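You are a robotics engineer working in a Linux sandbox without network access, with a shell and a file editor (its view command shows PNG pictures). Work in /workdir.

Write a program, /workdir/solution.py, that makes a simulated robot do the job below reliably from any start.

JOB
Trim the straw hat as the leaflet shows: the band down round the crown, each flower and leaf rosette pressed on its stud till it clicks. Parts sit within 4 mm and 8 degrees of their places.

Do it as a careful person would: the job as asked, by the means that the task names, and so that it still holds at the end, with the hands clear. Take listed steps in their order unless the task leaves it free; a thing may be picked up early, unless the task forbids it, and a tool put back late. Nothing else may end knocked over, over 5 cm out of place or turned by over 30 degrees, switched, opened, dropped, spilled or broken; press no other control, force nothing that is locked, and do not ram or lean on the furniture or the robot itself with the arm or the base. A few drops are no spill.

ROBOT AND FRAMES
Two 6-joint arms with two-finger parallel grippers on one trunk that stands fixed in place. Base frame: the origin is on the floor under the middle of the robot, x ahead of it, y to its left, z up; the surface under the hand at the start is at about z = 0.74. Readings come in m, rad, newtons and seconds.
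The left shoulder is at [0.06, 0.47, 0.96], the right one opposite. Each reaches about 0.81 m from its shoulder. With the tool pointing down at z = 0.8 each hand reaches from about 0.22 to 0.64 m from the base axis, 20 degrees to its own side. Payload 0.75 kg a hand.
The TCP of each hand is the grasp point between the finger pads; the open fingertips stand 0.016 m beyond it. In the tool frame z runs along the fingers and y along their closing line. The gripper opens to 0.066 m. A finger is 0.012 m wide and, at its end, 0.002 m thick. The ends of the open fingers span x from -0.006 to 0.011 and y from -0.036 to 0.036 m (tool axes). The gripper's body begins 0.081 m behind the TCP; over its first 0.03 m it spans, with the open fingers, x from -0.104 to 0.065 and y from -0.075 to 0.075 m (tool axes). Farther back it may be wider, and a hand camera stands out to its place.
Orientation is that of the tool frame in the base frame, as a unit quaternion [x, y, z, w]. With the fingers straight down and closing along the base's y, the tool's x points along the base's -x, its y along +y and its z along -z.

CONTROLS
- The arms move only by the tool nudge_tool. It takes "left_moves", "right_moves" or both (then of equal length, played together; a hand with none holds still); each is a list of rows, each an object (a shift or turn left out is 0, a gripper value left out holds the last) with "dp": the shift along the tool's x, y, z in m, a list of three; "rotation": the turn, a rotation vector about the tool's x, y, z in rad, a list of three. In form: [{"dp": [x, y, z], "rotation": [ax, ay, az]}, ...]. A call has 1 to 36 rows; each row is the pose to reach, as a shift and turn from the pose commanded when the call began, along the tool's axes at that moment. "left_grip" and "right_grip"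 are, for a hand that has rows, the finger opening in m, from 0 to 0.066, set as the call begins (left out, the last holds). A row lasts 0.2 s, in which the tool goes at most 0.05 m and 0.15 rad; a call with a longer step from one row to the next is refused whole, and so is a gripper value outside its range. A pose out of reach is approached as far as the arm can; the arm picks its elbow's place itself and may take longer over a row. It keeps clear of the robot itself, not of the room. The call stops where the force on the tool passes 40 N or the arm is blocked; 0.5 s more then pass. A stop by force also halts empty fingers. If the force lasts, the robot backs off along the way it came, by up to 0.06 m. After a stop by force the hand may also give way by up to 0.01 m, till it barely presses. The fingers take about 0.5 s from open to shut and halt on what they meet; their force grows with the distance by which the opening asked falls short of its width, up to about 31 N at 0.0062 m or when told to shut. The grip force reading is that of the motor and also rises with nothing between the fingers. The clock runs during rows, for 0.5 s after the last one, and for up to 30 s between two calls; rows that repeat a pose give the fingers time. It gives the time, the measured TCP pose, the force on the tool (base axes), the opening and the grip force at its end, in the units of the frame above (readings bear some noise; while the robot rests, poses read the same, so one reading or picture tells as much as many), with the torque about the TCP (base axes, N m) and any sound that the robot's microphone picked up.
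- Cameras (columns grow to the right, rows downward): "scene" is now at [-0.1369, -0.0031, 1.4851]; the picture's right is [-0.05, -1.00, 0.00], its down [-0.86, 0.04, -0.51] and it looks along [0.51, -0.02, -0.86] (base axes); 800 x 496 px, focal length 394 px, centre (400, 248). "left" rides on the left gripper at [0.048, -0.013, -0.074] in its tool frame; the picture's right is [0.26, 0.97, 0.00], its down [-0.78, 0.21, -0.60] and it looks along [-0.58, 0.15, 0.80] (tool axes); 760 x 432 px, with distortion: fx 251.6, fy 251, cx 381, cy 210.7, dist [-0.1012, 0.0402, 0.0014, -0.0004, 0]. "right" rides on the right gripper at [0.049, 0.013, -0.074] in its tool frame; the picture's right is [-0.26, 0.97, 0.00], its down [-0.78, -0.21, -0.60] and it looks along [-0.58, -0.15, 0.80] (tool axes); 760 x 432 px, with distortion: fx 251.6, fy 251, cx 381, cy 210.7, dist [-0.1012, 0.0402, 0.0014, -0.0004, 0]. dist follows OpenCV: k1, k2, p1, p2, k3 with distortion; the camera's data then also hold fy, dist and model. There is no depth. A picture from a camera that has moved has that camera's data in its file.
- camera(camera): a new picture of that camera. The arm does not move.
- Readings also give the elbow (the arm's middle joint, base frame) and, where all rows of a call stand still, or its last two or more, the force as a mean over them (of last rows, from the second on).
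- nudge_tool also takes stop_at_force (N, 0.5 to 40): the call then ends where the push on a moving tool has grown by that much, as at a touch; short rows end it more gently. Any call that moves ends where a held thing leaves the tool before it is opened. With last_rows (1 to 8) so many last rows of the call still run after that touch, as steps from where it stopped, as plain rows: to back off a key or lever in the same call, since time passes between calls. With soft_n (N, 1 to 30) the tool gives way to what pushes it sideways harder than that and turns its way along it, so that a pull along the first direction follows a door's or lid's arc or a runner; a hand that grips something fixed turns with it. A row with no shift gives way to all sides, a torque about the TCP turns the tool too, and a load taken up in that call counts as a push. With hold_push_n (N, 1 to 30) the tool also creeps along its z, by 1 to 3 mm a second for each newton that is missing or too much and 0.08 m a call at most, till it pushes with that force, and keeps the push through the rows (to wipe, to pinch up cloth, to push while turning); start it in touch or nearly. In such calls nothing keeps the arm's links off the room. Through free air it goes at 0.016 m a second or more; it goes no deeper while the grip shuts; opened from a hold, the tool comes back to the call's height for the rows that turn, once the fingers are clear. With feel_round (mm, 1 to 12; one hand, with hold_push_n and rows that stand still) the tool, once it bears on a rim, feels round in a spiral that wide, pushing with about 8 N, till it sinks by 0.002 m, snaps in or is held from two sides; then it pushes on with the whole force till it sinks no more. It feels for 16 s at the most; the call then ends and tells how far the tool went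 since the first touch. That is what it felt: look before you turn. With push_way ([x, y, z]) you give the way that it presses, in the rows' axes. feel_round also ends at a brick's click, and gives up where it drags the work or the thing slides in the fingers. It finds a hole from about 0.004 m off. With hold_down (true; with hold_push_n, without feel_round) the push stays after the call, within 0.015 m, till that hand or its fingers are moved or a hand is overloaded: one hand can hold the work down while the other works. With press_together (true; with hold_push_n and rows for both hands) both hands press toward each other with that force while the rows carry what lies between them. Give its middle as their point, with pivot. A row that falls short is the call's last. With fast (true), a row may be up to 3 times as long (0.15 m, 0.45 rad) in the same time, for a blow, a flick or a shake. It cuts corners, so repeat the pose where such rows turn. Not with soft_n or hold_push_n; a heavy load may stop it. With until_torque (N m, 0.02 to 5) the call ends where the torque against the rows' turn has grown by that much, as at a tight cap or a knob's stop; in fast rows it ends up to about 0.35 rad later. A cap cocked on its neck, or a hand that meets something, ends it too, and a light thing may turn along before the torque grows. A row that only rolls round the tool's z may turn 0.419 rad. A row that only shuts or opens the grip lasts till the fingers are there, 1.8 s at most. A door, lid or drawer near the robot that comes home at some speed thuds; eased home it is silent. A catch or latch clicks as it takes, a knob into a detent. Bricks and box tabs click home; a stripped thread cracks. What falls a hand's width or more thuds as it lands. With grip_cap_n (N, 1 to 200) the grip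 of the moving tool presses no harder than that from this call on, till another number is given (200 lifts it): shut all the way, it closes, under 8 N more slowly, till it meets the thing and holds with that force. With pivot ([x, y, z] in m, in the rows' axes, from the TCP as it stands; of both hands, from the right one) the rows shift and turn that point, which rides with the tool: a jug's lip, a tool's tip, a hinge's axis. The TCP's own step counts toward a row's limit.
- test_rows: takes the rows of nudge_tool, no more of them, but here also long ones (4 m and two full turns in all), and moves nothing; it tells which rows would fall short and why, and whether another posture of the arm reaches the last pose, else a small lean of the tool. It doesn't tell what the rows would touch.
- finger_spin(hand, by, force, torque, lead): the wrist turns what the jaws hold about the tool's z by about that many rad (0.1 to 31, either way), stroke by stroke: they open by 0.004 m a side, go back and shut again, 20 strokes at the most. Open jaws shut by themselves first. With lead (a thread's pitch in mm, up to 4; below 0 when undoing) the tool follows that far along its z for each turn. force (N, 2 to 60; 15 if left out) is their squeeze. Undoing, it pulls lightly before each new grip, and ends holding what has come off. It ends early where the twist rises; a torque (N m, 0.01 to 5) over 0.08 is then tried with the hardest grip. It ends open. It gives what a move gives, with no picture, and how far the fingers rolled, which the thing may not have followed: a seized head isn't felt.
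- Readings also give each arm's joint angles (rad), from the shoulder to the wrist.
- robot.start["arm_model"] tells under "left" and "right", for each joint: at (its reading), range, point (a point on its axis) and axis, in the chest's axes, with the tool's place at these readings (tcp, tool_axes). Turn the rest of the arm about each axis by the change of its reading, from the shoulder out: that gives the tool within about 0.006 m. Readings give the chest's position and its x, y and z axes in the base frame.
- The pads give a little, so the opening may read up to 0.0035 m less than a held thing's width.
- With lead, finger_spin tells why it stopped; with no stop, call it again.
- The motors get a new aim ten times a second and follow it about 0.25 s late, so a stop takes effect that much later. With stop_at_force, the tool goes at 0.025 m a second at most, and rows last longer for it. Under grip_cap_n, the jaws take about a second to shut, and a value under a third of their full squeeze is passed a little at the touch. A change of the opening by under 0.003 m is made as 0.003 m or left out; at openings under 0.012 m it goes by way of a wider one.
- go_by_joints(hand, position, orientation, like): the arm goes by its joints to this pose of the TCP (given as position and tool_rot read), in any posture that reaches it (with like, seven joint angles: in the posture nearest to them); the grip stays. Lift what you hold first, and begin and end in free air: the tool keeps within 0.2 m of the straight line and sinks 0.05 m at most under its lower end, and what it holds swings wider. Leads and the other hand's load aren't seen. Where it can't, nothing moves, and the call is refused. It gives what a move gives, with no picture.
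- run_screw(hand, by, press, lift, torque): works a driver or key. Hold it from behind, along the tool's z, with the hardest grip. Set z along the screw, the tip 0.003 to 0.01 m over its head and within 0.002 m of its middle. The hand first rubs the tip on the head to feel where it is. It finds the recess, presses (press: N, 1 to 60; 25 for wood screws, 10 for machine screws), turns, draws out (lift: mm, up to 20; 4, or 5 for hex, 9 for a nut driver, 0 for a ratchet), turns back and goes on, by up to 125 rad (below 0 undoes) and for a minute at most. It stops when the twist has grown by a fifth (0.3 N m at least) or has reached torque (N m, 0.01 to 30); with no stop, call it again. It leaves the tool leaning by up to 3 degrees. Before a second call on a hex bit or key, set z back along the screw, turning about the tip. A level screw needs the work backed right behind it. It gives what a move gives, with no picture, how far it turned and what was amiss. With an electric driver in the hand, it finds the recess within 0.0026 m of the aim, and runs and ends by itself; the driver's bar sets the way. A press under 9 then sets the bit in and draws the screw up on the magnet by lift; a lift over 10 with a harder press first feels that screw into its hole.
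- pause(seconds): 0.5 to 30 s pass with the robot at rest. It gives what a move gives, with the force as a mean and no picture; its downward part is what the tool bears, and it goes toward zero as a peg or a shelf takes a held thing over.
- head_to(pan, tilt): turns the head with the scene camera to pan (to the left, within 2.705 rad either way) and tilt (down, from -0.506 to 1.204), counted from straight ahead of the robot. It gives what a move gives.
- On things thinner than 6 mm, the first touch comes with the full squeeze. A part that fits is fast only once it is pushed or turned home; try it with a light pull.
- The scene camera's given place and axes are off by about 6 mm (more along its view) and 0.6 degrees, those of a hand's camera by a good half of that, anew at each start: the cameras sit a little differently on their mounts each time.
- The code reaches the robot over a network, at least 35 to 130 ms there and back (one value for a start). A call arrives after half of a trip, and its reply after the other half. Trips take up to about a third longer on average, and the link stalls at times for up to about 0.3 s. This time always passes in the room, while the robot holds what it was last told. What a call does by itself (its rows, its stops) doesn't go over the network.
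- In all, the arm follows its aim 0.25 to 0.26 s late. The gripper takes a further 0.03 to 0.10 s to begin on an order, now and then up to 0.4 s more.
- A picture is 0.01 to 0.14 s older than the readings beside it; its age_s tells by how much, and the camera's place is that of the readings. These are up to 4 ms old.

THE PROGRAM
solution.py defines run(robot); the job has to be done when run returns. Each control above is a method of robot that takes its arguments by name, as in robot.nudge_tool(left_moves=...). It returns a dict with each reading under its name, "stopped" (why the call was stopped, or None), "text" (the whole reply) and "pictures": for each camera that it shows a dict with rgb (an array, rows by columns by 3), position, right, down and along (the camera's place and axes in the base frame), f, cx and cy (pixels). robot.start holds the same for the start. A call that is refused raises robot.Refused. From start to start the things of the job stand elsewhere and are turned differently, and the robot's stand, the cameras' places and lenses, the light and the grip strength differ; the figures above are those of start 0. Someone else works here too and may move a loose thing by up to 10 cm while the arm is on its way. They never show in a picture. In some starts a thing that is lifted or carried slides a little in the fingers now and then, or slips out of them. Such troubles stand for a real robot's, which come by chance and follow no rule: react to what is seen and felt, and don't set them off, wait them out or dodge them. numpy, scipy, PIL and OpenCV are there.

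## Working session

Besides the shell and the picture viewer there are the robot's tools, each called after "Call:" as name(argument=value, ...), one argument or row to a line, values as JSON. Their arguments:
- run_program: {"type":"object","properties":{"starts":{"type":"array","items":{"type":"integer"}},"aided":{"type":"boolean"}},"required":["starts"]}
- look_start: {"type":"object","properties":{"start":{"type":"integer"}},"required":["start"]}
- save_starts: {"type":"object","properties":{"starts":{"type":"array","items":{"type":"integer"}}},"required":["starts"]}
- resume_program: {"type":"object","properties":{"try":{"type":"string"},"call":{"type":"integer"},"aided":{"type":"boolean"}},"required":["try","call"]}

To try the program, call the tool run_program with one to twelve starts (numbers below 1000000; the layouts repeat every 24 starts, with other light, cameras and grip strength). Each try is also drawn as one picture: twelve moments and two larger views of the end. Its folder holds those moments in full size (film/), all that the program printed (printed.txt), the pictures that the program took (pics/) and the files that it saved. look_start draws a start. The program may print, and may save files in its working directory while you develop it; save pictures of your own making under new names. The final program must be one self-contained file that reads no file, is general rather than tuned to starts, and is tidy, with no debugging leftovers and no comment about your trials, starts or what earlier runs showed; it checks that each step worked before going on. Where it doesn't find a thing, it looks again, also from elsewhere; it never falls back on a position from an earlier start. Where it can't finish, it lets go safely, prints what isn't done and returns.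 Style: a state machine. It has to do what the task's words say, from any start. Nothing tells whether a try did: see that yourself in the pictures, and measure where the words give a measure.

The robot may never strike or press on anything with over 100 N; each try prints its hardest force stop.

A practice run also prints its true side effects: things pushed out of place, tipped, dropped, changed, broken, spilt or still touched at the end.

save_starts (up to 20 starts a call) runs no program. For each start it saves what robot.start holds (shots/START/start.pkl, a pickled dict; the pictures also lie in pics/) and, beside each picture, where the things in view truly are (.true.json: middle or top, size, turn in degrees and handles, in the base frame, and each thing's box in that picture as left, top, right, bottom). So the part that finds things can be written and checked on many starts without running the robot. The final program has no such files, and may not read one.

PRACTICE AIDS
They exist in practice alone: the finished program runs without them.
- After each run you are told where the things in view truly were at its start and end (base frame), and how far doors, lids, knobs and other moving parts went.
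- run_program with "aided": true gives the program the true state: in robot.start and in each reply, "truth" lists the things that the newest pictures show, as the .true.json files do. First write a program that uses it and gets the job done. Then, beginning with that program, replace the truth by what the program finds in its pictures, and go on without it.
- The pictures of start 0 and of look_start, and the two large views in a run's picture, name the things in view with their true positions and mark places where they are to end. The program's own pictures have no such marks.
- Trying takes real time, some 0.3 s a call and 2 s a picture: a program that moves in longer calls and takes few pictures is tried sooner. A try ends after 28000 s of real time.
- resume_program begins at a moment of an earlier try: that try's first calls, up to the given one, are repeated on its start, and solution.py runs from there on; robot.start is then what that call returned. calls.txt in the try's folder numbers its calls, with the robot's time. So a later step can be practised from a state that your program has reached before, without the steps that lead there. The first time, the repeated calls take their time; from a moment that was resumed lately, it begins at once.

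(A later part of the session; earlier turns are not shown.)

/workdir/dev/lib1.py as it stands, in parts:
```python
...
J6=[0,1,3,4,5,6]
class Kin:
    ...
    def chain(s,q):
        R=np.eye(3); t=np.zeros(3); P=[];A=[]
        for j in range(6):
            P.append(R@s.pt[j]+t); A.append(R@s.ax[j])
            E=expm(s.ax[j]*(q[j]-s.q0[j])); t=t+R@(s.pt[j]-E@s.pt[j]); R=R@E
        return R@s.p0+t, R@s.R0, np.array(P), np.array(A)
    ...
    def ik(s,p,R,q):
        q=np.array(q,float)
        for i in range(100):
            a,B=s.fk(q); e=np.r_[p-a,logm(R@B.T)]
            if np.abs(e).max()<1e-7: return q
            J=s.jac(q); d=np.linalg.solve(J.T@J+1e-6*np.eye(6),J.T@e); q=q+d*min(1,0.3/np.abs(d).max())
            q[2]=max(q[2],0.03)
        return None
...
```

```bash
cd /workdir; ls; ls dev runs; cat dev/lib1.py; cat dev/e3.py
```

```text
dev
pics
runs
shots
solution.py
start0
dev:
e1.py
e2.py
e3.py
finger_fit.py
geo.py
geo2.py
geofit.py
hatfit.py
kinid.py
kinid2.py
lib0.py
lib1.py
mont.py

runs:
003_start4
004_start4
005_start8
006_start13
006_start17
006_start8
import numpy as np, pickle, cv2, os, sys, time
from scipy.spatial.transform import Rotation as Rot
np.set_printoptions(precision=4, suppress=True, linewidth=200)
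DOWN = np.diag([-1.0, 1.0, -1.0])
def expm(v): return Rot.from_rotvec(v).as_matrix()
def logm(R): return Rot.from_matrix(R).as_rotvec()
def Rz(a): return expm([0,0,a])
def Ry(a): return expm([0,a,0])
def Rx(a): return expm([a,0,0])
def ortho(R):
    u,_,v=np.linalg.svd(R); return u@v
J6=[0,1,3,4,5,6]
class Kin:
    def __init__(s, start, h):
        m=start['arm_model'][h]; c=np.array(start['chest position'])
        s.q0=np.array(m['at'])[J6]; s.pt=np.array(m['point'])[J6]+c; s.ax=np.array(m['axis'])[J6]; s.ax/=np.linalg.norm(s.ax,axis=1)[:,None]
        s.p0=np.array(m['tcp'])+c; s.R0=ortho(np.array(m['tool_axes']).T); s.rng=np.array(m['range'])[J6]; s.sh=s.pt[1]
    def chain(s,q):
        R=np.eye(3); t=np.zeros(3); P=[];A=[]
        for j in range(6):
            P.append(R@s.pt[j]+t); A.append(R@s.ax[j])
            E=expm(s.ax[j]*(q[j]-s.q0[j])); t=t+R@(s.pt[j]-E@s.pt[j]); R=R@E
        return R@s.p0+t, R@s.R0, np.array(P), np.array(A)
    def fk(s,q): return s.chain(q)[:2]
    def jac(s,q):
        p,R,P,A=s.chain(q); return np.vstack([np.cross(A,p-P).T,A.T])
    def ik(s,p,R,q):
        q=np.array(q,float)
        for i in range(100):
            a,B=s.fk(q); e=np.r_[p-a,logm(R@B.T)]
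            if np.abs(e).max()<1e-7: return q
            J=s.jac(q); d=np.linalg.solve(J.T@J+1e-6*np.eye(6),J.T@e); q=q+d*min(1,0.3/np.abs(d).max())
            q[2]=max(q[2],0.03)
        return None
class Bot:
    def __init__(s, robot):
        s.r = robot; s.last = robot.start; s.log=[('start',robot.start)]
        s.kin={h:Kin(robot.start,h) for h in ('left','right')} if 'arm_model' in robot.start else None
        s.cmd={h:s.pose(h) for h in ('left','right')}
    def pose(s, h):
        return np.array(s.last[h+'_position']), Rot.from_quat(s.last[h+'_tool_rot']).as_matrix()
    def q(s,h): return np.array(s.last[h+'_joint angles'])[J6]
    def note(s, rep, tag=''):
        if 'left_position' in rep: s.last = rep
        rep['cmd']=dict(s.cmd); s.log.append((tag, rep)); return rep
    def send(s,h,poses,grip=None,**kw):
        p0,R0=s.cmd[h]
        a={h+'_moves':[{'dp':(R0.T@(p-p0)).tolist(),'rotation':logm(R0.T@R).tolist()} for p,R in poses]}
        if grip is not None: a[h+'_grip']=grip
        rep=s.r.nudge_tool(**a,**kw); s.cmd[h]=poses[-1]; s.note(rep,'move'); s.show(h,rep); return rep
    def show(s,h,rep):
        q,Q=s.pose(h); p,R=s.cmd[h]
        extra=[l for l in rep['text'].split('\n') if not l.startswith(('t:','left_','right_','chest','head','left joints','right joints'))]
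        print(f"t={rep['t']:.1f}",h[0],'cmd',p,'lag',((q-p)*1000).round(1),np.degrees(logm(Q@R.T)).round(1),rep['stopped'],'F',rep[h+'_force'],'gap',rep[h+'_finger_gap'],rep[h+'_finger_force'],extra)
    def move(s,h,p,R=None,grip=None,step=0.03,hold=0,**kw):
        p0,R0=s.cmd[h]; p=np.array(p,float)
        if R is None: R=R0
        rv=logm(R0.T@R); n=int(max(1,np.ceil(np.linalg.norm(p-p0)/step),np.ceil(np.linalg.norm(rv)/0.12)))
        poses=[(p0+(p-p0)*(i+1)/n,R0@expm(rv*(i+1)/n)) for i in range(n)]
        return s.send(h,poses+poses[-1:]*hold,grip,**kw)
    def rel(s,h,d,**kw): return s.move(h,s.cmd[h][0]+np.array(d),**kw)
    def joints(s,h,p,R):
        rep=s.r.go_by_joints(hand=h,position=list(map(float,p)),orientation=Rot.from_matrix(R).as_quat().tolist(),like=s.last[h+'_joint angles'])
        s.cmd[h]=(np.array(p,float),R); s.note(rep,'joints'); s.show(h,rep); return rep
    def cam(s, c, tag=''):
        rep = dict(s.r.camera(camera=c)); rep['state']={k:v for k,v in s.last.items() if k!='pictures'}
        s.log.append((tag or 'cam', rep)); return rep['pictures'][c]
    def save(s): pickle.dump(s.log, open('log.pkl','wb'))
def thing(rep, name): return [t for t in rep['truth'] if t['name']==name]
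def run(robot):
    b = Bot(robot); rng=np.random.default_rng(1)
    try:
        hat=np.array(thing(robot.start,'straw hat')[0]['centre'])
        b.move('left',[0.35,0.45,1.0],DOWN); b.move('right',[0.35,-0.45,1.0],DOWN)
        for h,sg in (('right',-1),('left',1)):
            b.joints(h,[0.36,sg*0.40,0.98],DOWN); b.rel(h,[0,0,0],hold=2); b.cam(h,'fing')
            n=0
            for a in np.linspace(-25,125,34):
                for k in range(200):
                    ang=np.radians(180-sg*a); r=rng.uniform(0.11,0.22); z=rng.uniform(0.825,0.89)
                    p=np.array([hat[0]+r*np.cos(ang),hat[1]+r*np.sin(ang),z])
                    R=Rz(ang-np.pi+rng.uniform(-0.3,0.3))@Ry(rng.uniform(-0.55,0.1))@Rx(rng.uniform(-0.15,0.15))@DOWN
                    w=p-0.2*R[:,2]
                    if np.linalg.norm(w-b.kin[h].sh)<0.585 and (p+0.1*R[:,0]-0.1*R[:,2])[0]>0.2: break
                else: continue
                b.move(h,p,R); b.cam(h,'hat')
            b.move(h,[hat[0],sg*0.3,0.92],Rz(-sg*1.2)@DOWN)
            b.move(h,[0.35,sg*0.45,1.0],DOWN)
    finally:
        b.save()
```

```bash
cd /workdir; cat dev/geo.py dev/geofit.py dev/finger_fit.py dev/hatfit.py dev/mont.py
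```

```text
import numpy as np, cv2, pickle
from scipy.spatial.transform import Rotation as Rot
from scipy.optimize import least_squares
np.set_printoptions(precision=4, suppress=True, linewidth=200)
def camRt(p): return np.array([p['right'],p['down'],p['along']]).T, np.array(p['position'],float)
def ortho(R):
    u,_,v=np.linalg.svd(R); return u@v
def proj(p,R,t,X):
    c=(np.atleast_2d(X)-t)@R
    x=c[:,0]/c[:,2]; y=c[:,1]/c[:,2]
    if 'dist' in p:
        k1,k2,p1,p2,k3=p['dist']; r2=x*x+y*y; g=1+k1*r2+k2*r2*r2+k3*r2**3
        x,y=x*g+2*p1*x*y+p2*(r2+2*x*x), y*g+p1*(r2+2*y*y)+2*p2*x*y
    return np.c_[p['f']*x+p['cx'], p.get('fy',p['f'])*y+p['cy']]
def rays(p,R,uv):
    K=np.array([[p['f'],0,p['cx']],[0,p.get('fy',p['f']),p['cy']],[0,0,1]])
    n=cv2.undistortPointsIter(np.array(uv,float).reshape(-1,1,2),K,np.array(p.get('dist',np.zeros(5))),None,None,(3,30,1e-9)).reshape(-1,2)
    return np.c_[n,np.ones(len(n))]@R.T
def hit(p,R,t,uv,z):
    d=rays(p,R,uv); return t+d*((z-t[2])/d[:,2])[:,None]
def pics(run):
    L=pickle.load(open(f'/workdir/runs/{run}/log.pkl','rb'))
    return [(tag,list(r['pictures'].keys())[0],list(r['pictures'].values())[0],r) for tag,r in L if r.get('pictures')]
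def topview(p,R,t,c,z,half=0.17,res=0.0004):
    n=int(2*half/res); g=(np.arange(n)-n/2+.5)*res
    X,Y=np.meshgrid(-g,-g,indexing='ij')
    P=np.c_[X.ravel()+c[0],Y.ravel()+c[1],np.full(n*n,z)]
    uv=proj(p,R,t,P); uv[((P-t)@R)[:,2]<0.02]=-1
    uv=uv.astype(np.float32).reshape(n,n,2)
    return cv2.remap(p['rgb'],uv[...,0],uv[...,1],cv2.INTER_CUBIC)
import sys; sys.path.insert(0,'/workdir/dev')
from geo import *; from mont import mont
from scipy.ndimage import map_coordinates
T=0.74
def feats(p):
    g=cv2.GaussianBlur(p['rgb'].astype(np.float32),(0,0),0.6)
    return g, np.log((g[...,1]+8)/(g[...,2]+8))
def sil_pixels(p):
    g,a=feats(p)
    table=np.median(a[(g.sum(2)>200)&(a<0.25)])
    m=((a>table+0.25)&(g.sum(2)>100)).astype(np.uint8)
    m=cv2.morphologyEx(m,cv2.MORPH_OPEN,np.ones((3,3)))
    n,lab,st,_=cv2.connectedComponentsWithStats(m)
    k=1+np.argmax(st[1:,4]); m=(lab==k).astype(np.uint8)
    c=max(cv2.findContours(m,0,1)[0],key=len)[:,0].astype(float)
    from scipy.ndimage import gaussian_filter1d
    cs=gaussian_filter1d(c,3,axis=0,mode='wrap'); tn=np.roll(cs,-1,0)-np.roll(cs,1,0); tn/=np.linalg.norm(tn,axis=1)[:,None]+1e-9
    nr=np.c_[-tn[:,1],tn[:,0]]
    if np.mean(np.sum(nr*(cs-cs.mean(0)),1))<0: nr=-nr
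    s=np.arange(-5,5.01,.25); Q=cs[:,None]+nr[:,None]*s[None,:,None]
    C=g[...,1]-g[...,2]*np.exp(table)
    pr=map_coordinates(C,[Q[...,1],Q[...,0]],order=1,mode='nearest'); I=map_coordinates(g.mean(2),[Q[...,1],Q[...,0]],order=1,mode='nearest')
    d=-(pr[:,4:]-pr[:,:-4]); k=d.argmax(1); 
    w=np.clip(d-0.6*d.max(1)[:,None],0,None); sk=(w*s[2:-2]).sum(1)/(w.sum(1)+1e-9)
    ok=(I[:,-1]>55)&(np.abs(pr[:,-1])<8)&(np.abs(sk)<3)&(cs[:,0]>6)&(cs[:,0]<753)&(cs[:,1]>6)&(cs[:,1]<425)
    return (cs+nr*sk[:,None])[ok][::2]
def profile(G):
    rb,rc,zc,rt,tb,rl=G
    return np.array([[rl,0.0],[0.15,0.0015],[0.15,tb-0.001],[0.149,tb]]+[[rb+(rc-rb)*u,tb+(zc-tb)*u] for u in np.linspace(0,1,12)]+[[rt,0.076]])
def sil_res(p,R,t,d_cam,c,G):
    d=d_cam@R.T; pr=profile(G)
    lam=(T+pr[:,1][None]-t[2])/d[:,2:3]
    X=t[:2]+d[:,None,:2]*lam[...,None]-c
    r=np.linalg.norm(X,axis=2); e=r-pr[:,0]; e[lam<0]=9
    k=e.argmin(1); i=np.arange(len(d)); n=X[i,k]/r[i,k][:,None]
    du=d/np.linalg.norm(d,axis=1)[:,None]
    tg=np.c_[-n[:,1],n[:,0],np.zeros(len(n))]; m=np.cross(tg,du); m/=np.linalg.norm(m,axis=1)[:,None]
    return e[i,k]*np.abs(np.sum(m[:,:2]*n,1))/(lam[i,k]*np.linalg.norm(d,axis=1))*p['f']
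if __name__=='__main__':
    P=[(p,np.array([0.415,-0.028]),-94) for t,c,p,r in pics('005_start8') if t=='hat']+[(p,np.array([0.5,-0.019]),-91) for t,c,p,r in pics('004_start4')[1:5] if p['position'][0]<0.4]
    G0=np.array([0.085,0.08,0.071,0.076,0.005,0.149])
    D=[]
    for p,c,y in P:
        uv=sil_pixels(p); R,t=camRt(p); R=ortho(R); d=rays(p,np.eye(3),uv)
        f=lambda x: np.r_[sil_res(p,Rot.from_rotvec(x[:3]).as_matrix()@R,t+x[3:],d,c,G0),x[:3]/0.05,x[3:]/0.01]
        x=np.zeros(6)
        for fs in (5,2,0.5): x=least_squares(f,x,loss='cauchy',f_scale=fs).x
        print(len(uv),np.degrees(x[:3]),x[3:]*1000,np.median(np.abs(f(x))))
        D.append((p,c,R,t,d,x,uv,y))
    def F(v):
        return np.concatenate([np.r_[sil_res(p,Rot.from_rotvec(x[:3]).as_matrix()@R,t+x[3:],d,c,v[:6]),x[:3]/0.05,x[3:]/0.01] for (p,c,R,t,d,_,_,_),x in zip(D,v[6:].reshape(-1,6))]+[(v[:6]-G0)/0.004])
    v=least_squares(F,np.r_[G0,np.concatenate([d[5] for d in D])],loss='cauchy',f_scale=0.4,x_scale=0.001,max_nfev=40).x
    print(v[:6],np.median(np.abs(F(v))))
    out=[];res=[]
    for (p,c,R,t,d,_,uv,y),x in zip(D,v[6:].reshape(-1,6)):
        print(np.degrees(x[:3]),x[3:]*1000)
        R=Rot.from_rotvec(x[:3]).as_matrix()@R; t=t+x[3:]
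        res.append((p,R,t,c,y))
        out.append(topview(p,R,t,c,T+v[4]+0.001,res=0.0008))
    pickle.dump(res,open('/tmp/res.pkl','wb'))
    mont(out,'/tmp/a.png',cols=4)
import sys; sys.path.insert(0,'/workdir/dev')
from geo import *; from mont import mont
from scipy.ndimage import map_coordinates
def lines(M,gap):
    xa,xb,yt,ztip,xc,yc,xd,yd,yb=M
    L=[]
    for s in (-1,1):
        P=lambda x,y,z: np.array([x,s*(gap/2+y),z])
        A=P(xa,yt,ztip);B=P(xb,yt,ztip);B2=P(xb,yt+yb,ztip);C=P(xc,yc,ztip-0.04);D=P(xd,yd,ztip-0.016)
        L+=[(C,A,s),(A,B,s),(B2,D,s)]
    return L
def samples(p,R,t,M,gap):
    U=[];N=[];K=[]
    for k,(a,b,s) in enumerate(lines(M,gap)):
        u=np.linspace(0.2,0.8,10) if k%3==1 else np.linspace(0.08,0.92,24)
        X=a+(b-a)*u[:,None]; uv=proj(p,R,t,X); d=proj(p,R,t,X+(b-a)*0.01)-uv; d/=np.linalg.norm(d,axis=1)[:,None]
        U.append(uv);N.append(np.c_[d[:,1],-d[:,0]]*s);K+=[k]*len(u)
    return np.vstack(U),np.vstack(N),np.array(K)
def res(p,R,t,M,gap,d,K):
    n=np.array([np.cross(a-t,b-t) for a,b,s in lines(M,gap)]); n/=np.linalg.norm(n,axis=1)[:,None]
    return np.sum((d@R.T)*n[K],1)*p['f']
def edges(p,I,R,t,M,gap,w):
    U,N,K=samples(p,R,t,M,gap); s=np.arange(-w-1,w+1.01,.25); Q=U[:,None]+N[:,None]*s[None,:,None]
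    pr=map_coordinates(I,[Q[...,1],Q[...,0]],order=1,mode='nearest'); d=pr[:,8:]-pr[:,:-8]
    ww=np.clip(d-0.6*d.max(1)[:,None],0,None); sk=(ww*s[4:-4]).sum(1)/(ww.sum(1)+1e-9)
    ok=d.max(1)>12
    e=(U+N*sk[:,None])[ok]; d=rays(p,np.eye(3),e); return d/np.linalg.norm(d,axis=1)[:,None],K[ok],e
M0=np.array([-0.005,0.005,0.0,0.016,-0.008,0.0,0.011,0.012,0.001])
def prep(p,st,h):
    R,t=camRt(p); R=ortho(R); Q=Rot.from_quat(st[h+'_tool_rot']).as_matrix(); q=np.array(st[h+'_position'])
    return dict(p=p,R=Q.T@R,t=Q.T@(t-q),gap=st[h+'_finger_gap'],I=cv2.GaussianBlur(p['rgb'].astype(np.float32).mean(2),(0,0),0.6))
def coarse(v,M):
    U,N,K=samples(v['p'],v['R'],v['t'],M,v['gap']); X=np.vstack([a+(b-a)*(np.linspace(0.2,0.8,10) if k%3==1 else np.linspace(0.08,0.92,24))[:,None] for k,(a,b,s) in enumerate(lines(M,v['gap']))])[::2]; N=N[::2]
    g=np.arange(-12,12.1,1.5)/1000; G=np.stack(np.meshgrid(g,g,g),-1).reshape(-1,3)
    uv=proj(v['p'],v['R'],v['t'],(X[None]-G[:,None]).reshape(-1,3)).reshape(len(G),-1,2)
    L=np.log(v['I']+20); f=lambda Q: map_coordinates(L,[Q[...,1],Q[...,0]],order=0,mode='nearest')
    sc=np.clip(f(uv+4*N)-f(uv-4*N),-0.5,0.5).mean(1); return G[sc.argmax()],sc.max()
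def pose(v,x): return Rot.from_rotvec(x[:3]).as_matrix()@v['R'], v['t']+x[3:]
if __name__=='__main__':
    groups=[[prep(p,r['state'],'right') for t,c,p,r in pics('005_start8') if t=='gap'][:5]]
    for s in range(24):
        st=pickle.load(open(f'/workdir/shots/{s}/start.pkl','rb'))
        for h in ('left','right'): groups.append([prep(st['pictures'][h],st,h)])
    M=M0.copy(); X=np.zeros((len(groups),6))
    U,N,K=samples(groups[0][0]['p'],groups[0][0]['R'],groups[0][0]['t'],M,0.066); print(U[[0,24,34]],N[[0,24,34]])
    from scipy.sparse import lil_matrix
    for it in range(6):
        if it in (0,2):
            for i,g in enumerate(groups): X[i]=0; X[i,3:],sc=coarse(g[0],M)
        E=[[edges(v['p'],v['I'],*pose(v,x),M,v['gap'],[10,6,6,3,2,2][it]) for v in g] for g,x in zip(groups,X)]
        def Fi(i,M,x): return np.concatenate([res(v['p'],*pose(v,x),M,v['gap'],e[0],e[1]) for v,e in zip(groups[i],E[i])]+[x[:3]/0.006*0.3,x[3:]/0.0035*0.3])
        for gn in range(8):
            H=np.zeros((9+X.size,)*2); b=np.zeros(9+X.size)
            for i,x in enumerate(X):
                z=np.r_[M,x]; r=Fi(i,M,x); J=np.array([(Fi(i,(z+1e-6*e)[:9],(z+1e-6*e)[9:])-r)/1e-6 for e in np.eye(15)]).T
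                w=1/(1+(r/(2 if it<3 else 0.4))**2); w[-6:]=1; ix=np.r_[0:9,9+6*i:15+6*i]
                H[np.ix_(ix,ix)]+=J.T@(J*w[:,None]); b[ix]+=J.T@(w*r)
            pw=(0.3/0.004)**2; H[:9,:9]+=np.eye(9)*pw; b[:9]+=pw*(M-M0)
            dz=-np.linalg.solve(H,b); M=M+dz[:9]; X=X+dz[9:].reshape(-1,6)
        print(it,M*1000,np.median([np.median(np.abs(Fi(i,M,x))) for i,x in enumerate(X)]))
    for i,x in enumerate(X): print(i,np.degrees(x[:3]).round(2),(x[3:]*1000).round(1),len(E[i][0][0]),np.median(np.abs(Fi(i,M,x))).round(2))
    print(np.degrees(X[:,:3].std(0)),X[:,3:].std(0)*1000,X[:,3:].mean(0)*1000)
    out=[]
    for i in range(0,48,4):
        v=groups[i][0]; im=cv2.resize(v['p']['rgb'],None,fx=2,fy=2); U,N,K=samples(v['p'],*pose(v,X[i]),M,v['gap'])
        for u in U: cv2.circle(im,tuple((u*2+.5).astype(int)),1,(255,0,0),-1)
        out.append(im[200:700,400:1150])
    mont(out,'/tmp/a.png',cols=3,scale=0.75)
import sys; sys.path.insert(0,'/workdir/dev')
from geofit import *
import finger_fit as ff
from lib1 import expm, logm, Kin, J6
MF=np.array([-1.273,8.418,-0.168,15.26,-15.56,3.75,11.78,8.587,2.29])/1000
def handeye(p,st,h):
    v=ff.prep(p,st,h); x=np.zeros(6); x[3:],sc=ff.coarse(v,MF)
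    for w in (6,3,2):
        e=ff.edges(v['p'],v['I'],*ff.pose(v,x),MF,v['gap'],w)
        x=least_squares(lambda x: np.r_[ff.res(v['p'],*ff.pose(v,x),MF,v['gap'],e[0],e[1]),x[:3]/0.004*0.3,x[3:]/0.005*0.3],x,loss='cauchy',f_scale=0.5,x_scale='jac').x
    return ff.pose(v,x),(v['R'],v['t'])
def patch(p,R,t,c,z,half,res):
    n=int(round(half/res)); g=np.arange(-n,n+1)*res
    X,Y=np.meshgrid(g,g); P=np.c_[X.ravel()+c[0],Y.ravel()+c[1],np.full(X.size,z)]
    uv=proj(p,R,t,P); uv[((P-t)@R)[:,2]<0.02]=-9
    uv=uv.astype(np.float32).reshape(2*n+1,2*n+1,2)
    return cv2.remap(p['rgb'].astype(np.float32),uv[...,0],uv[...,1],cv2.INTER_CUBIC).clip(0,255)
def stud(p,R,t,c,z,search=0.008,rd=0.007):
    res=0.0004; im=patch(p,R,t,c,z,search+0.011,res); n=im.shape[0]; m=int(round(search/res)); o=n//2-m
    L=np.log(cv2.GaussianBlur(im,(0,0),1.0)+8)
    F=np.dstack([L[...,1]-L[...,2],L[...,0]-L[...,1],L[...,1]])
    ok=(im[...,0]>50)&(F[...,0]>0.5*np.median(F[...,0])-0.5)
    ok=cv2.erode(ok.astype(np.uint8),np.ones((7,7)))>0
    if ok.mean()<0.4: return None
    D=np.vstack([(F[5:]-F[:-5])[ok[5:]&ok[:-5]],(F[:,5:]-F[:,:-5])[ok[:,5:]&ok[:,:-5]]])
    w=np.ones(len(D))
    for i in range(4):
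        C=(D*w[:,None]).T@D/w.sum()+np.eye(3)*2e-5; W=np.linalg.cholesky(np.linalg.inv(C)); w=(np.sum((D@W)**2,1)<9)*1.0
    F=(F@W).astype(np.float32); S=np.zeros((2*m+1,2*m+1)); V=np.zeros_like(S)
    away=np.array(c[:2])-t[:2]; lean=np.linalg.norm(away)/(t[2]-z); away/=np.linalg.norm(away)
    okf=ok.astype(np.float32)
    for a in np.arange(32)*np.pi/16:
        u=np.array([np.cos(a),np.sin(a)])
        if lean>0.4 and u@away>0.85: continue
        g=lambda A,r: cv2.warpAffine(A,np.array([[1,0,o+u[0]*r/res],[0,1,o+u[1]*r/res]]),S.shape,flags=cv2.INTER_LINEAR|cv2.WARP_INVERSE_MAP)
        v=g(okf,rd); S+=v*np.log1p(np.sum((g(F,rd+0.0007)-g(F,rd-0.0007))**2,2)/3); V+=1
    S/=V; S=cv2.GaussianBlur(S,(0,0),0.7)
    j,i=np.unravel_index(S.argmax(),S.shape)
    if min(i,j)==0 or max(i,j)==2*m: return None
    sub=lambda a,b,c: 0.5*(a-c)/(a-2*b+c)
    d=np.array([i+sub(*S[j,i-1:i+2]),j+sub(*S[j-1:j+2,i])])-m
    return np.array(c[:2])+d*res, S.max()-np.median(S), im, d
def visible(t,X):
    u=np.linspace(0,1,30)[:,None]; z=X[2]+(T+0.076-X[2])*u; Q=X+(t-X)*(z-X[2])/(t[2]-X[2]); return Q
if __name__=='__main__':
    G0=np.array([0.085,0.08,0.071,0.076,0.005,0.149]); out=[]; ALL=[]
    for run in ['006_start8','006_start13','006_start17']:
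        L=pickle.load(open(f'/workdir/runs/{run}/log.pkl','rb')); hat=[t for t in L[0][1]['truth'] if t['name']=='straw hat'][0]
        c=np.array(hat['centre'][:2]); yaw=np.radians(hat['yaw']-90)
        for tag,r in L:
            if tag=='fing':
                h=list(r['pictures'])[0]; (Rc,tc),(Rg,tg)=handeye(r['pictures'][h],r['state'],h)
            if tag=='hat':
                p=r['pictures'][h]; R,t=camRt(p); R=ortho(R); Q=R@Rg.T; q=t-Q@tg; R=Q@Rc; t=q+Q@tc
                uv=sil_pixels(p); d=rays(p,np.eye(3),uv)
                f=lambda x: np.r_[sil_res(p,expm(x[:3])@R,t+x[3:],d,c,G0),x[:3]/0.05,x[3:]/0.01]
                x=np.zeros(6)
                for fs in (5,2,0.5): x=least_squares(f,x,loss='cauchy',f_scale=fs,x_scale='jac').x
                R1=expm(x[:3])@R; t1=t+x[3:]; S=[]
                for k in range(-4,5):
                    a=yaw+k*np.pi/6; X=np.r_[c+0.12*np.array([np.cos(a),np.sin(a)]),T+0.006]
                    if np.linalg.norm(visible(t1,X)[:,:2]-c,axis=1).min()<0.095 or np.linalg.norm(X-t1)>0.25: continue
                    s=stud(p,R1,t1,X,X[2],0.012)
                    if s is None: continue
                    if len(ALL)%5==0:
                        im=cv2.resize(s[2].astype(np.uint8),None,fx=1.5,fy=1.5); cv2.circle(im,tuple(((s[3]+s[2].shape[0]/2)*1.5*16-8).astype(int)),int(0.0085/0.0004*1.5*16),(0,0,255) if s[1]>0.6 else (255,0,0),1,cv2.LINE_AA,4); out.append((im,'%.2f'%s[1]))
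                    if s[1]>0.6: S.append((k,proj(p,R1,t1,np.r_[s[0],X[2]])[0],s[1]))
                ALL.append(dict(run=run,h=h,p={k:v for k,v in p.items() if k!='rgb'},R=R,t=t,x=x,d=d,S=S,c=c,yaw=yaw,Q=Q,q=q,Rc=Rc,tc=tc,st=r['state'],start={k:v for k,v in L[0][1].items() if k!='pictures'}))
    pickle.dump(ALL,open('/tmp/all.pkl','wb'))
    mont([o[0] for o in out[:90]],'/tmp/a.png',cols=10,labels=[o[1] for o in out]); print(len(out))
import sys
from PIL import Image, ImageDraw
def mont(files, out, cols=2, scale=1.0, rot=False, crop=None, labels=None):
    ims=[]
    for i,f in enumerate(files):
        im=Image.open(f).convert('RGB') if isinstance(f,str) else Image.fromarray(f)
        if crop: im=im.crop(crop)
        if rot: im=im.rotate(180)
        if scale!=1: im=im.resize((int(im.width*scale),int(im.height*scale)),Image.BICUBIC)
        lab=labels[i] if labels else (f.split('/')[-1] if isinstance(f,str) else str(i))
        ImageDraw.Draw(im).text((3,3),lab,fill=(255,255,0))
        ims.append(im)
    w=max(i.width for i in ims); h=max(i.height for i in ims)
    rows=(len(ims)+cols-1)//cols
    W=Image.new('RGB',(w*cols,h*rows))
    for i,im in enumerate(ims): W.paste(im,((i%cols)*w,(i//cols)*h))
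    W.save(out)
if __name__=='__main__':
    import argparse
    a=argparse.ArgumentParser(); a.add_argument('files',nargs='+'); a.add_argument('-o',default='/tmp/a.png'); a.add_argument('-c',type=int,default=2); a.add_argument('-s',type=float,default=1); a.add_argument('-r',action='store_true'); a.add_argument('--crop',default=None)
    x=a.parse_args(); mont(x.files,x.o,x.c,x.s,x.r,tuple(map(int,x.crop.split(','))) if x.crop else None)
```

View /workdir/start0/pics/000_scene.png

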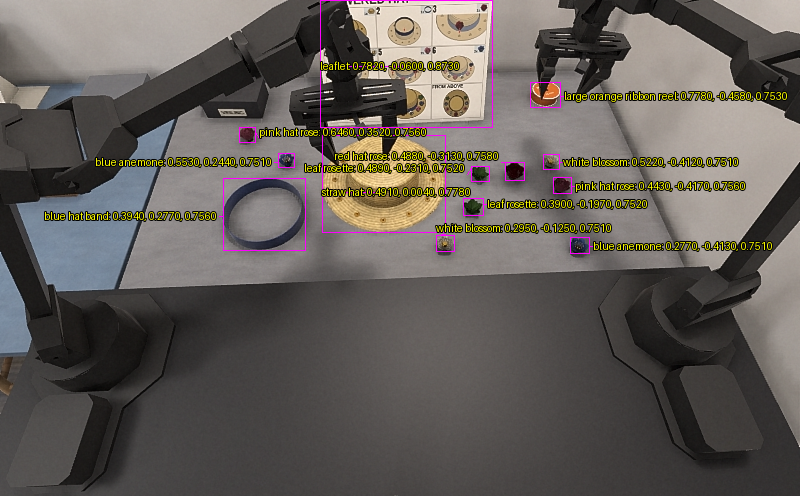

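```bash
cd /workdir; cat dev/kinid2.py; cat dev/geo2.py; cat shots/8/pics/*scene.true.json | python3 -c "
import json,sys
d=json.load(sys.stdin)
print(type(d))
for t in (d if isinstance(d,list) else d.get('things',d)): print(t)
"
```

```text
import sys; sys.path.insert(0,'/workdir/dev')
from geo import *
from lib1 import expm, logm, Kin, J6, Rz
rows=pickle.load(open('/tmp/rows.pkl','rb'))
def design(r,mode):
    K=r['K']; q=r['qa']; p,R,P,A=K.chain(q); J=np.vstack([np.cross(A,p-P).T,A.T]); v=r['v']
    cols={}
    for j in range(6): cols[f'o{j+1}']=J[:,j]*np.pi/180
    z=np.array([0,0,1.]); cols['hyaw']=np.r_[np.cross(z,p-np.r_[v['c'],0]),z]*np.pi/180
    if 'g' in mode:
        ms=[(0.8,(P[1]+P[2])/2,2),(0.6,(P[2]+P[4])/2,3),(0.9,P[4]+0.09*R[:,2]-0.015*R[:,0],6)]
        for j in range(1,5):
            tau=sum(m*9.81*np.cross(c-P[j],-z)@A[j] for m,c,n in ms if j<n)
            cols[f'k{j+1}']=J[:,j]*tau*np.pi/180
    if 't' in mode:
        for i in range(3): cols['t'+'xyz'[i]]=np.r_[R[:,i],0,0,0]*0.001
    if 'b' in mode:
        for i in range(3): cols['b'+'xyz'[i]]=np.r_[np.eye(3)[i],0,0,0]*0.001
    if 'r' in mode:
        for i in range(2): cols['r'+'xyz'[i]]=np.r_[0,0,0,R[:,i]]*np.pi/180
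    if 's' in mode:
        for j in range(6): cols[f's{j+1}']=J[:,j]*q[j]*np.pi/180
    if 'd' in mode:
        for j in (0,5): cols[f'd{j+1}']=J[:,j]*np.clip((r['qc'][j]-q[j])/0.003,-1,1)*np.pi/180
    return cols
for mode in ['','t','g','gt','gtb','gtr','gtrb','gtrbs','gtrbd']:
  print('mode',mode)
  for key,rs in rows.items():
    rs=[r for r in rs if r['qc'] is not None]
    Y=np.array([np.r_[r['p']-r['K'].fk(r['qa'])[0],logm(r['Q']@r['K'].fk(r['qa'])[1].T)] for r in rs])
    names=list(design(rs[0],mode)); D=np.array([np.array(list(design(r,mode).values())).T for r in rs])
    w=np.array([1/0.0004]*3+[1/0.002]*3)
    A=(D*w[:,None]).reshape(-1,len(names)); b=(Y*w).ravel()
    x=np.linalg.solve(A.T@A+np.eye(len(names))/25,A.T@b); E=Y-D@x
    print(key[0][9:],key[1][0],(E[:,:3].std(0)*1000).round(2),np.degrees(E[:,3:].std(0)).round(2),' '.join(f'{n}={a:.1f}' for n,a in zip(names,x)))
import sys; sys.path.insert(0,'/workdir/dev')
import geofit
from hatfit import *
ALL=pickle.load(open('/tmp/all.pkl','rb'))
def prof(G):
    rb,rc,zc,rt,tb,rl,zl,zu,ru=G[:9]
    return np.array([[rl,0.0],[0.15,zl],[0.15,zu],[ru,tb]]+[[rb+(rc-rb)*u,tb+(zc-tb)*u] for u in np.linspace(0,1,12)]+[[rt,0.076]])
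geofit.profile=prof
G0=np.array([0.085,0.08,0.071,0.076,0.005,0.149,0.0012,0.004,0.149, 0.12,0.006,np.pi/6]); SG=np.r_[[0.002]*4,0.001,0.0005,0.0005,0.001,0.0005,0.002,0.001,0.01]
def Fi(v,G,x):
    R=expm(x[:3])@v['R']; t=v['t']+x[3:]
    r=[sil_res(v['p'],R,t,v['d'][::2],v['c'],G)]
    for k,uv,s in v['S']:
        if s<1.5: continue
        a=v['yaw']+k*G[11]; r.append(2*(proj(v['p'],R,t,np.r_[v['c']+G[9]*np.array([np.cos(a),np.sin(a)]),T+G[10]])[0]-uv))
    return np.concatenate(r+[x[:3]/0.3,x[3:]/0.1])
X=np.array([v['x'] for v in ALL]); G=G0.copy(); n=len(G)
for it in range(12):
    Hs=np.diag(0.3**2/SG**2); bs=(G-G0)*0.3**2/SG**2; keep=[]
    for v,x in zip(ALL,X):
        z=np.r_[G,x]; r=Fi(v,G,x); J=np.array([(Fi(v,(z+1e-6*e)[:n],(z+1e-6*e)[n:])-r)/1e-6 for e in np.eye(n+6)]).T
        w=1/(1+(r/(0.5))**2); m=len(v['d'][::2]); 
        if it<3: w[m:]=1
        H=J.T@(J*w[:,None]); b=J.T@(w*r); Hi=np.linalg.inv(H[n:,n:])
        Hs+=H[:n,:n]-H[:n,n:]@Hi@H[n:,:n]; bs+=b[:n]-H[:n,n:]@Hi@b[n:]; keep.append((Hi,H[n:,:n],b[n:])); v['cov']=Hi*0.25**2; v['rs']=r[m:-6]/2; v['re']=r[:m]
    dG=-np.linalg.solve(Hs,bs)*(it>2); G+=dG
    for x,(Hi,B,b) in zip(X,keep): x-=Hi@(b+B@dG)
    print(it,(G[:11]*1000).round(2),np.degrees(G[11]),np.median(np.abs(np.concatenate([v['re'] for v in ALL]))),np.percentile(np.abs(np.concatenate([v['rs'] for v in ALL])),[50,90,99]))
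for v,x in zip(ALL,X): v['x']=x
pickle.dump(ALL,open('/tmp/all2.pkl','wb'))
for v in ALL[:68:3]: print(v['h'],np.degrees(v['x'][:3]).round(2),(v['x'][3:]*1000).round(1),np.degrees(np.sqrt(np.diag(v['cov'])[:3])).round(2),(np.sqrt(np.diag(v['cov'])[3:])*1000).round(2),len(v['S']))
<class 'dict'>
{'name': 'straw hat', 'centre': [0.415, -0.028, 0.778], 'size': [0.3, 0.3, 0.076], 'yaw': -94.0, 'tilt': 0, 'foot_top_z': [0.74, 0.816], 'box': [367, 238, 464, 318]}
{'name': 'blue hat band', 'centre': [0.332, 0.304, 0.756], 'size': [0.177, 0.177, 0.032], 'yaw': -74.0, 'tilt': 0, 'foot_top_z': [0.74, 0.772], 'box': [268, 265, 333, 322]}
{'name': 'leaf rosette', 'centre': [0.297, -0.388, 0.752], 'size': [0.042, 0.044, 0.024], 'yaw': -118.0, 'tilt': 0, 'foot_top_z': [0.74, 0.763], 'box': [536, 301, 552, 315]}
{'name': 'blue anemone', 'centre': [0.388, -0.429, 0.751], 'size': [0.039, 0.039, 0.022], 'yaw': -165.0, 'tilt': 0, 'foot_top_z': [0.74, 0.762], 'box': [543, 275, 557, 287]}
{'name': 'pink hat rose', 'centre': [0.49, 0.271, 0.756], 'size': [0.04, 0.04, 0.032], 'yaw': -113.0, 'tilt': 0, 'foot_top_z': [0.74, 0.772], 'box': [316, 244, 329, 256]}
{'name': 'white blossom', 'centre': [0.607, -0.301, 0.751], 'size': [0.039, 0.039, 0.022], 'yaw': -121.0, 'tilt': 0, 'foot_top_z': [0.74, 0.762], 'box': [488, 223, 499, 233]}
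{'name': 'red hat rose', 'centre': [0.314, -0.249, 0.758], 'size': [0.046, 0.046, 0.036], 'yaw': 70.0, 'tilt': 0, 'foot_top_z': [0.74, 0.776], 'box': [486, 293, 503, 308]}
{'name': 'white blossom', 'centre': [0.468, -0.274, 0.751], 'size': [0.039, 0.039, 0.022], 'yaw': -28.0, 'tilt': 0, 'foot_top_z': [0.74, 0.762], 'box': [487, 254, 499, 265]}
{'name': 'pink hat rose', 'centre': [0.374, -0.327, 0.756], 'size': [0.04, 0.04, 0.032], 'yaw': 38.0, 'tilt': 0, 'foot_top_z': [0.74, 0.772], 'box': [510, 277, 524, 290]}
{'name': 'blue anemone', 'centre': [0.648, 0.23, 0.751], 'size': [0.039, 0.039, 0.022], 'yaw': -128.0, 'tilt': 0, 'foot_top_z': [0.74, 0.762], 'box': [337, 213, 348, 222]}
{'name': 'leaf rosette', 'centre': [0.5, -0.376, 0.752], 'size': [0.042, 0.044, 0.024], 'yaw': 106.0, 'tilt': 0, 'foot_top_z': [0.74, 0.763], 'box': [517, 247, 531, 258]}
```

```bash
cd /workdir; cat > dev/lagfit.py <<'EOF'
import sys; sys.path.insert(0,'/workdir/dev')
from lib1 import *
for run in ['006_start8','006_start13','006_start17']:
    L=pickle.load(open(f'/workdir/runs/{run}/log.pkl','rb')); st=L[0][1]
    for h in ('left','right'):
        K=Kin(st,h); prev=None; D=[]
        for tag,r in L[1:]:
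            if tag not in('move','joints'): continue
            q0=np.array(r[h+'_joint angles'])[J6]
            q=K.ik(np.array(r[h+'_position']),Rot.from_quat(r[h+'_tool_rot']).as_matrix(),q0); qc=K.ik(*r['cmd'][h],q0)
            if q is None or qc is None: prev=None; continue
            if prev is not None and tag=='move' and np.abs(qc-prev[1]).max()>1e-4:
                p,R,P,A=K.chain(q); z=np.array([0,0,1.])
                ms=[(0.8,(P[1]+P[2])/2,2),(0.6,(P[2]+P[4])/2,3),(0.9,P[4]+0.09*R[:,2]-0.015*R[:,0],6)]
                tau=np.array([sum(m*9.81*np.cross(c-P[j],-z)@A[j] for m,c,n in ms if j<n) for j in range(6)])
                D.append((q-qc,q-prev[0],tau,q-q0))
            prev=(q,qc)
        E,M,T,Q=map(np.array,zip(*D))
        print(run,h,len(E),'ik-read',np.degrees(Q.mean(0)).round(2),np.degrees(Q.std(0)).round(2))
        for j in range(6):
            ok=np.abs(M[:,j])>0.01; s=np.sign(M[ok,j]); A=np.c_[np.ones(len(s)),s,T[ok,j],s*np.abs(T[ok,j])]
            if j in (0,3,4,5): A=A[:,:3]
            x=np.linalg.lstsq(A,np.degrees(E[ok,j]),rcond=None)[0]; e=np.degrees(E[ok,j])-A@x
            print('   j',j+1,x.round(3),'res',e.std().round(3),np.abs(e).max().round(2),'tau',T[:,j].min().round(1),T[:,j].max().round(1), 'up',np.degrees(E[ok,j][s>0]).mean().round(2),'down',np.degrees(E[ok,j][s<0]).mean().round(2))
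EOF
python3 dev/lagfit.py
```

```text
006_start8 left 36 ik-read [-0.02  0.01  0.02  0.02  0.02 -0.02] [0.04 0.04 0.09 0.1  0.09 0.13]
   j 1 [ 0.069 -0.099  0.   ] res 0.132 0.33 tau 0.0 0.0 up -0.03 down 0.17
   j 2 [-0.365 -0.354  0.204 -0.079] res 0.196 0.39 tau 3.6 8.8 up 0.25 down 1.95
   j 3 [ 1.11  -1.254 -0.18   0.203] res 0.356 0.85 tau 3.0 3.5 up -0.07 down 1.08
   j 4 [-0.034 -0.233  0.123] res 0.219 0.66 tau -0.4 0.2 up -0.28 down 0.2
   j 5 [-0.184 -0.338  1.097] res 0.285 0.68 tau -0.1 0.5 up -0.4 down 0.33
   j 6 [ 0.039 -0.173 -0.377] res 0.278 0.92 tau -0.0 0.0 up -0.13 down 0.21
006_start8 right 37 ik-read [ 0.01  0.02 -0.03  0.01  0.03  0.  ] [0.04 0.05 0.08 0.07 0.09 0.08]
   j 1 [-0.003 -0.136  0.   ] res 0.161 0.41 tau 0.0 0.0 up -0.14 down 0.13
   j 2 [-0.422 -0.28   0.214 -0.063] res 0.263 0.55 tau 3.6 8.4 up 0.36 down 1.61
   j 3 [ 1.232  0.263 -0.245 -0.213] res 0.276 0.8 tau 2.8 3.6 up 0.04 down 0.86
   j 4 [ 0.094 -0.309  0.807] res 0.3 1.11 tau -0.4 0.2 up -0.26 down 0.38
   j 5 [-0.09  -0.281  0.213] res 0.264 0.68 tau -0.2 0.3 up -0.36 down 0.22
   j 6 [-0.098 -0.259  3.59 ] res 0.304 1.01 tau -0.0 0.0 up -0.37 down 0.17
006_start13 left 34 ik-read [-0.02 -0.07  0.08 -0.01 -0.04 -0.01] [0.04 0.05 0.08 0.06 0.09 0.07]
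   j 1 [ 0.026 -0.103  0.   ] res 0.136 0.31 tau 0.0 0.0 up -0.08 down 0.13
   j 2 [ 0.099 -0.23   0.129 -0.08 ] res 0.272 1.13 tau 3.6 8.7 up 0.25 down 1.74
   j 3 [-0.123 -1.444  0.19   0.252] res 0.302 0.68 tau 3.0 3.6 up -0.09 down 1.11
   j 4 [-0.069 -0.266  0.69 ] res 0.303 0.72 tau -0.4 0.2 up -0.41 down 0.19
   j 5 [-0.148 -0.332  0.611] res 0.273 0.69 tau -0.0 0.5 up -0.43 down 0.3
   j 6 [ 0.038 -0.23   4.66 ] res 0.252 0.56 tau -0.0 0.0 up -0.19 down 0.27
006_start13 right 37 ik-read [ 0.01  0.02 -0.06 -0.01  0.04  0.04] [0.04 0.05 0.07 0.07 0.07 0.06]
   j 1 [ 0.002 -0.069  0.   ] res 0.142 0.4 tau 0.0 0.0 up -0.07 down 0.07
   j 2 [-0.359  0.363  0.203 -0.17 ] res 0.246 0.77 tau 3.5 8.5 up 0.24 down 1.57
   j 3 [ 1.892 -0.183 -0.438 -0.098] res 0.192 0.37 tau 2.8 3.6 up 0.03 down 1.0
   j 4 [ 0.015 -0.174  0.529] res 0.248 0.65 tau -0.4 0.2 up -0.2 down 0.18
   j 5 [-0.114 -0.189  0.085] res 0.255 0.56 tau -0.2 0.3 up -0.3 down 0.09
   j 6 [ 0.035 -0.127 -0.91 ] res 0.271 0.57 tau -0.0 0.0 up -0.09 down 0.16
006_start17 left 33 ik-read [ 0.02 -0.01 -0.   -0.    0.02  0.02] [0.03 0.06 0.11 0.06 0.1  0.08]
   j 1 [-0.003 -0.073  0.   ] res 0.172 0.45 tau 0.0 0.0 up -0.08 down 0.07
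   j 2 [ 0.    -0.407  0.149 -0.059] res 0.258 0.78 tau 3.6 8.9 up 0.33 down 1.89
   j 3 [ 0.47  -1.12   0.028  0.165] res 0.386 1.27 tau 3.0 3.7 up 0.01 down 1.11
   j 4 [-0.039 -0.299  0.503] res 0.203 0.54 tau -0.4 0.4 up -0.36 down 0.29
   j 5 [-0.267 -0.271  1.076] res 0.325 0.79 tau 0.0 0.5 up -0.41 down 0.25
   j 6 [ 0.037 -0.245 -3.696] res 0.239 0.65 tau -0.0 0.0 up -0.21 down 0.29
006_start17 right 37 ik-read [ 0.02 -0.    0.01  0.    0.    0.01] [0.04 0.05 0.09 0.08 0.1  0.08]
   j 1 [ 0.014 -0.078  0.   ] res 0.132 0.36 tau 0.0 0.0 up -0.06 down 0.09
   j 2 [ 0.017 -0.064  0.151 -0.119] res 0.223 0.66 tau 3.5 8.8 up 0.18 down 1.9
   j 3 [-1.752  1.216  0.688 -0.562] res 0.358 1.27 tau 2.9 3.6 up -0.13 down 1.15
   j 4 [-0.011 -0.274  0.681] res 0.173 0.47 tau -0.5 0.3 up -0.36 down 0.27
   j 5 [-0.178 -0.3    0.968] res 0.297 0.77 tau -0.1 0.5 up -0.41 down 0.28
   j 6 [ 0.021 -0.2   -3.393] res 0.197 0.46 tau -0.0 0.0 up -0.17 down 0.21
```

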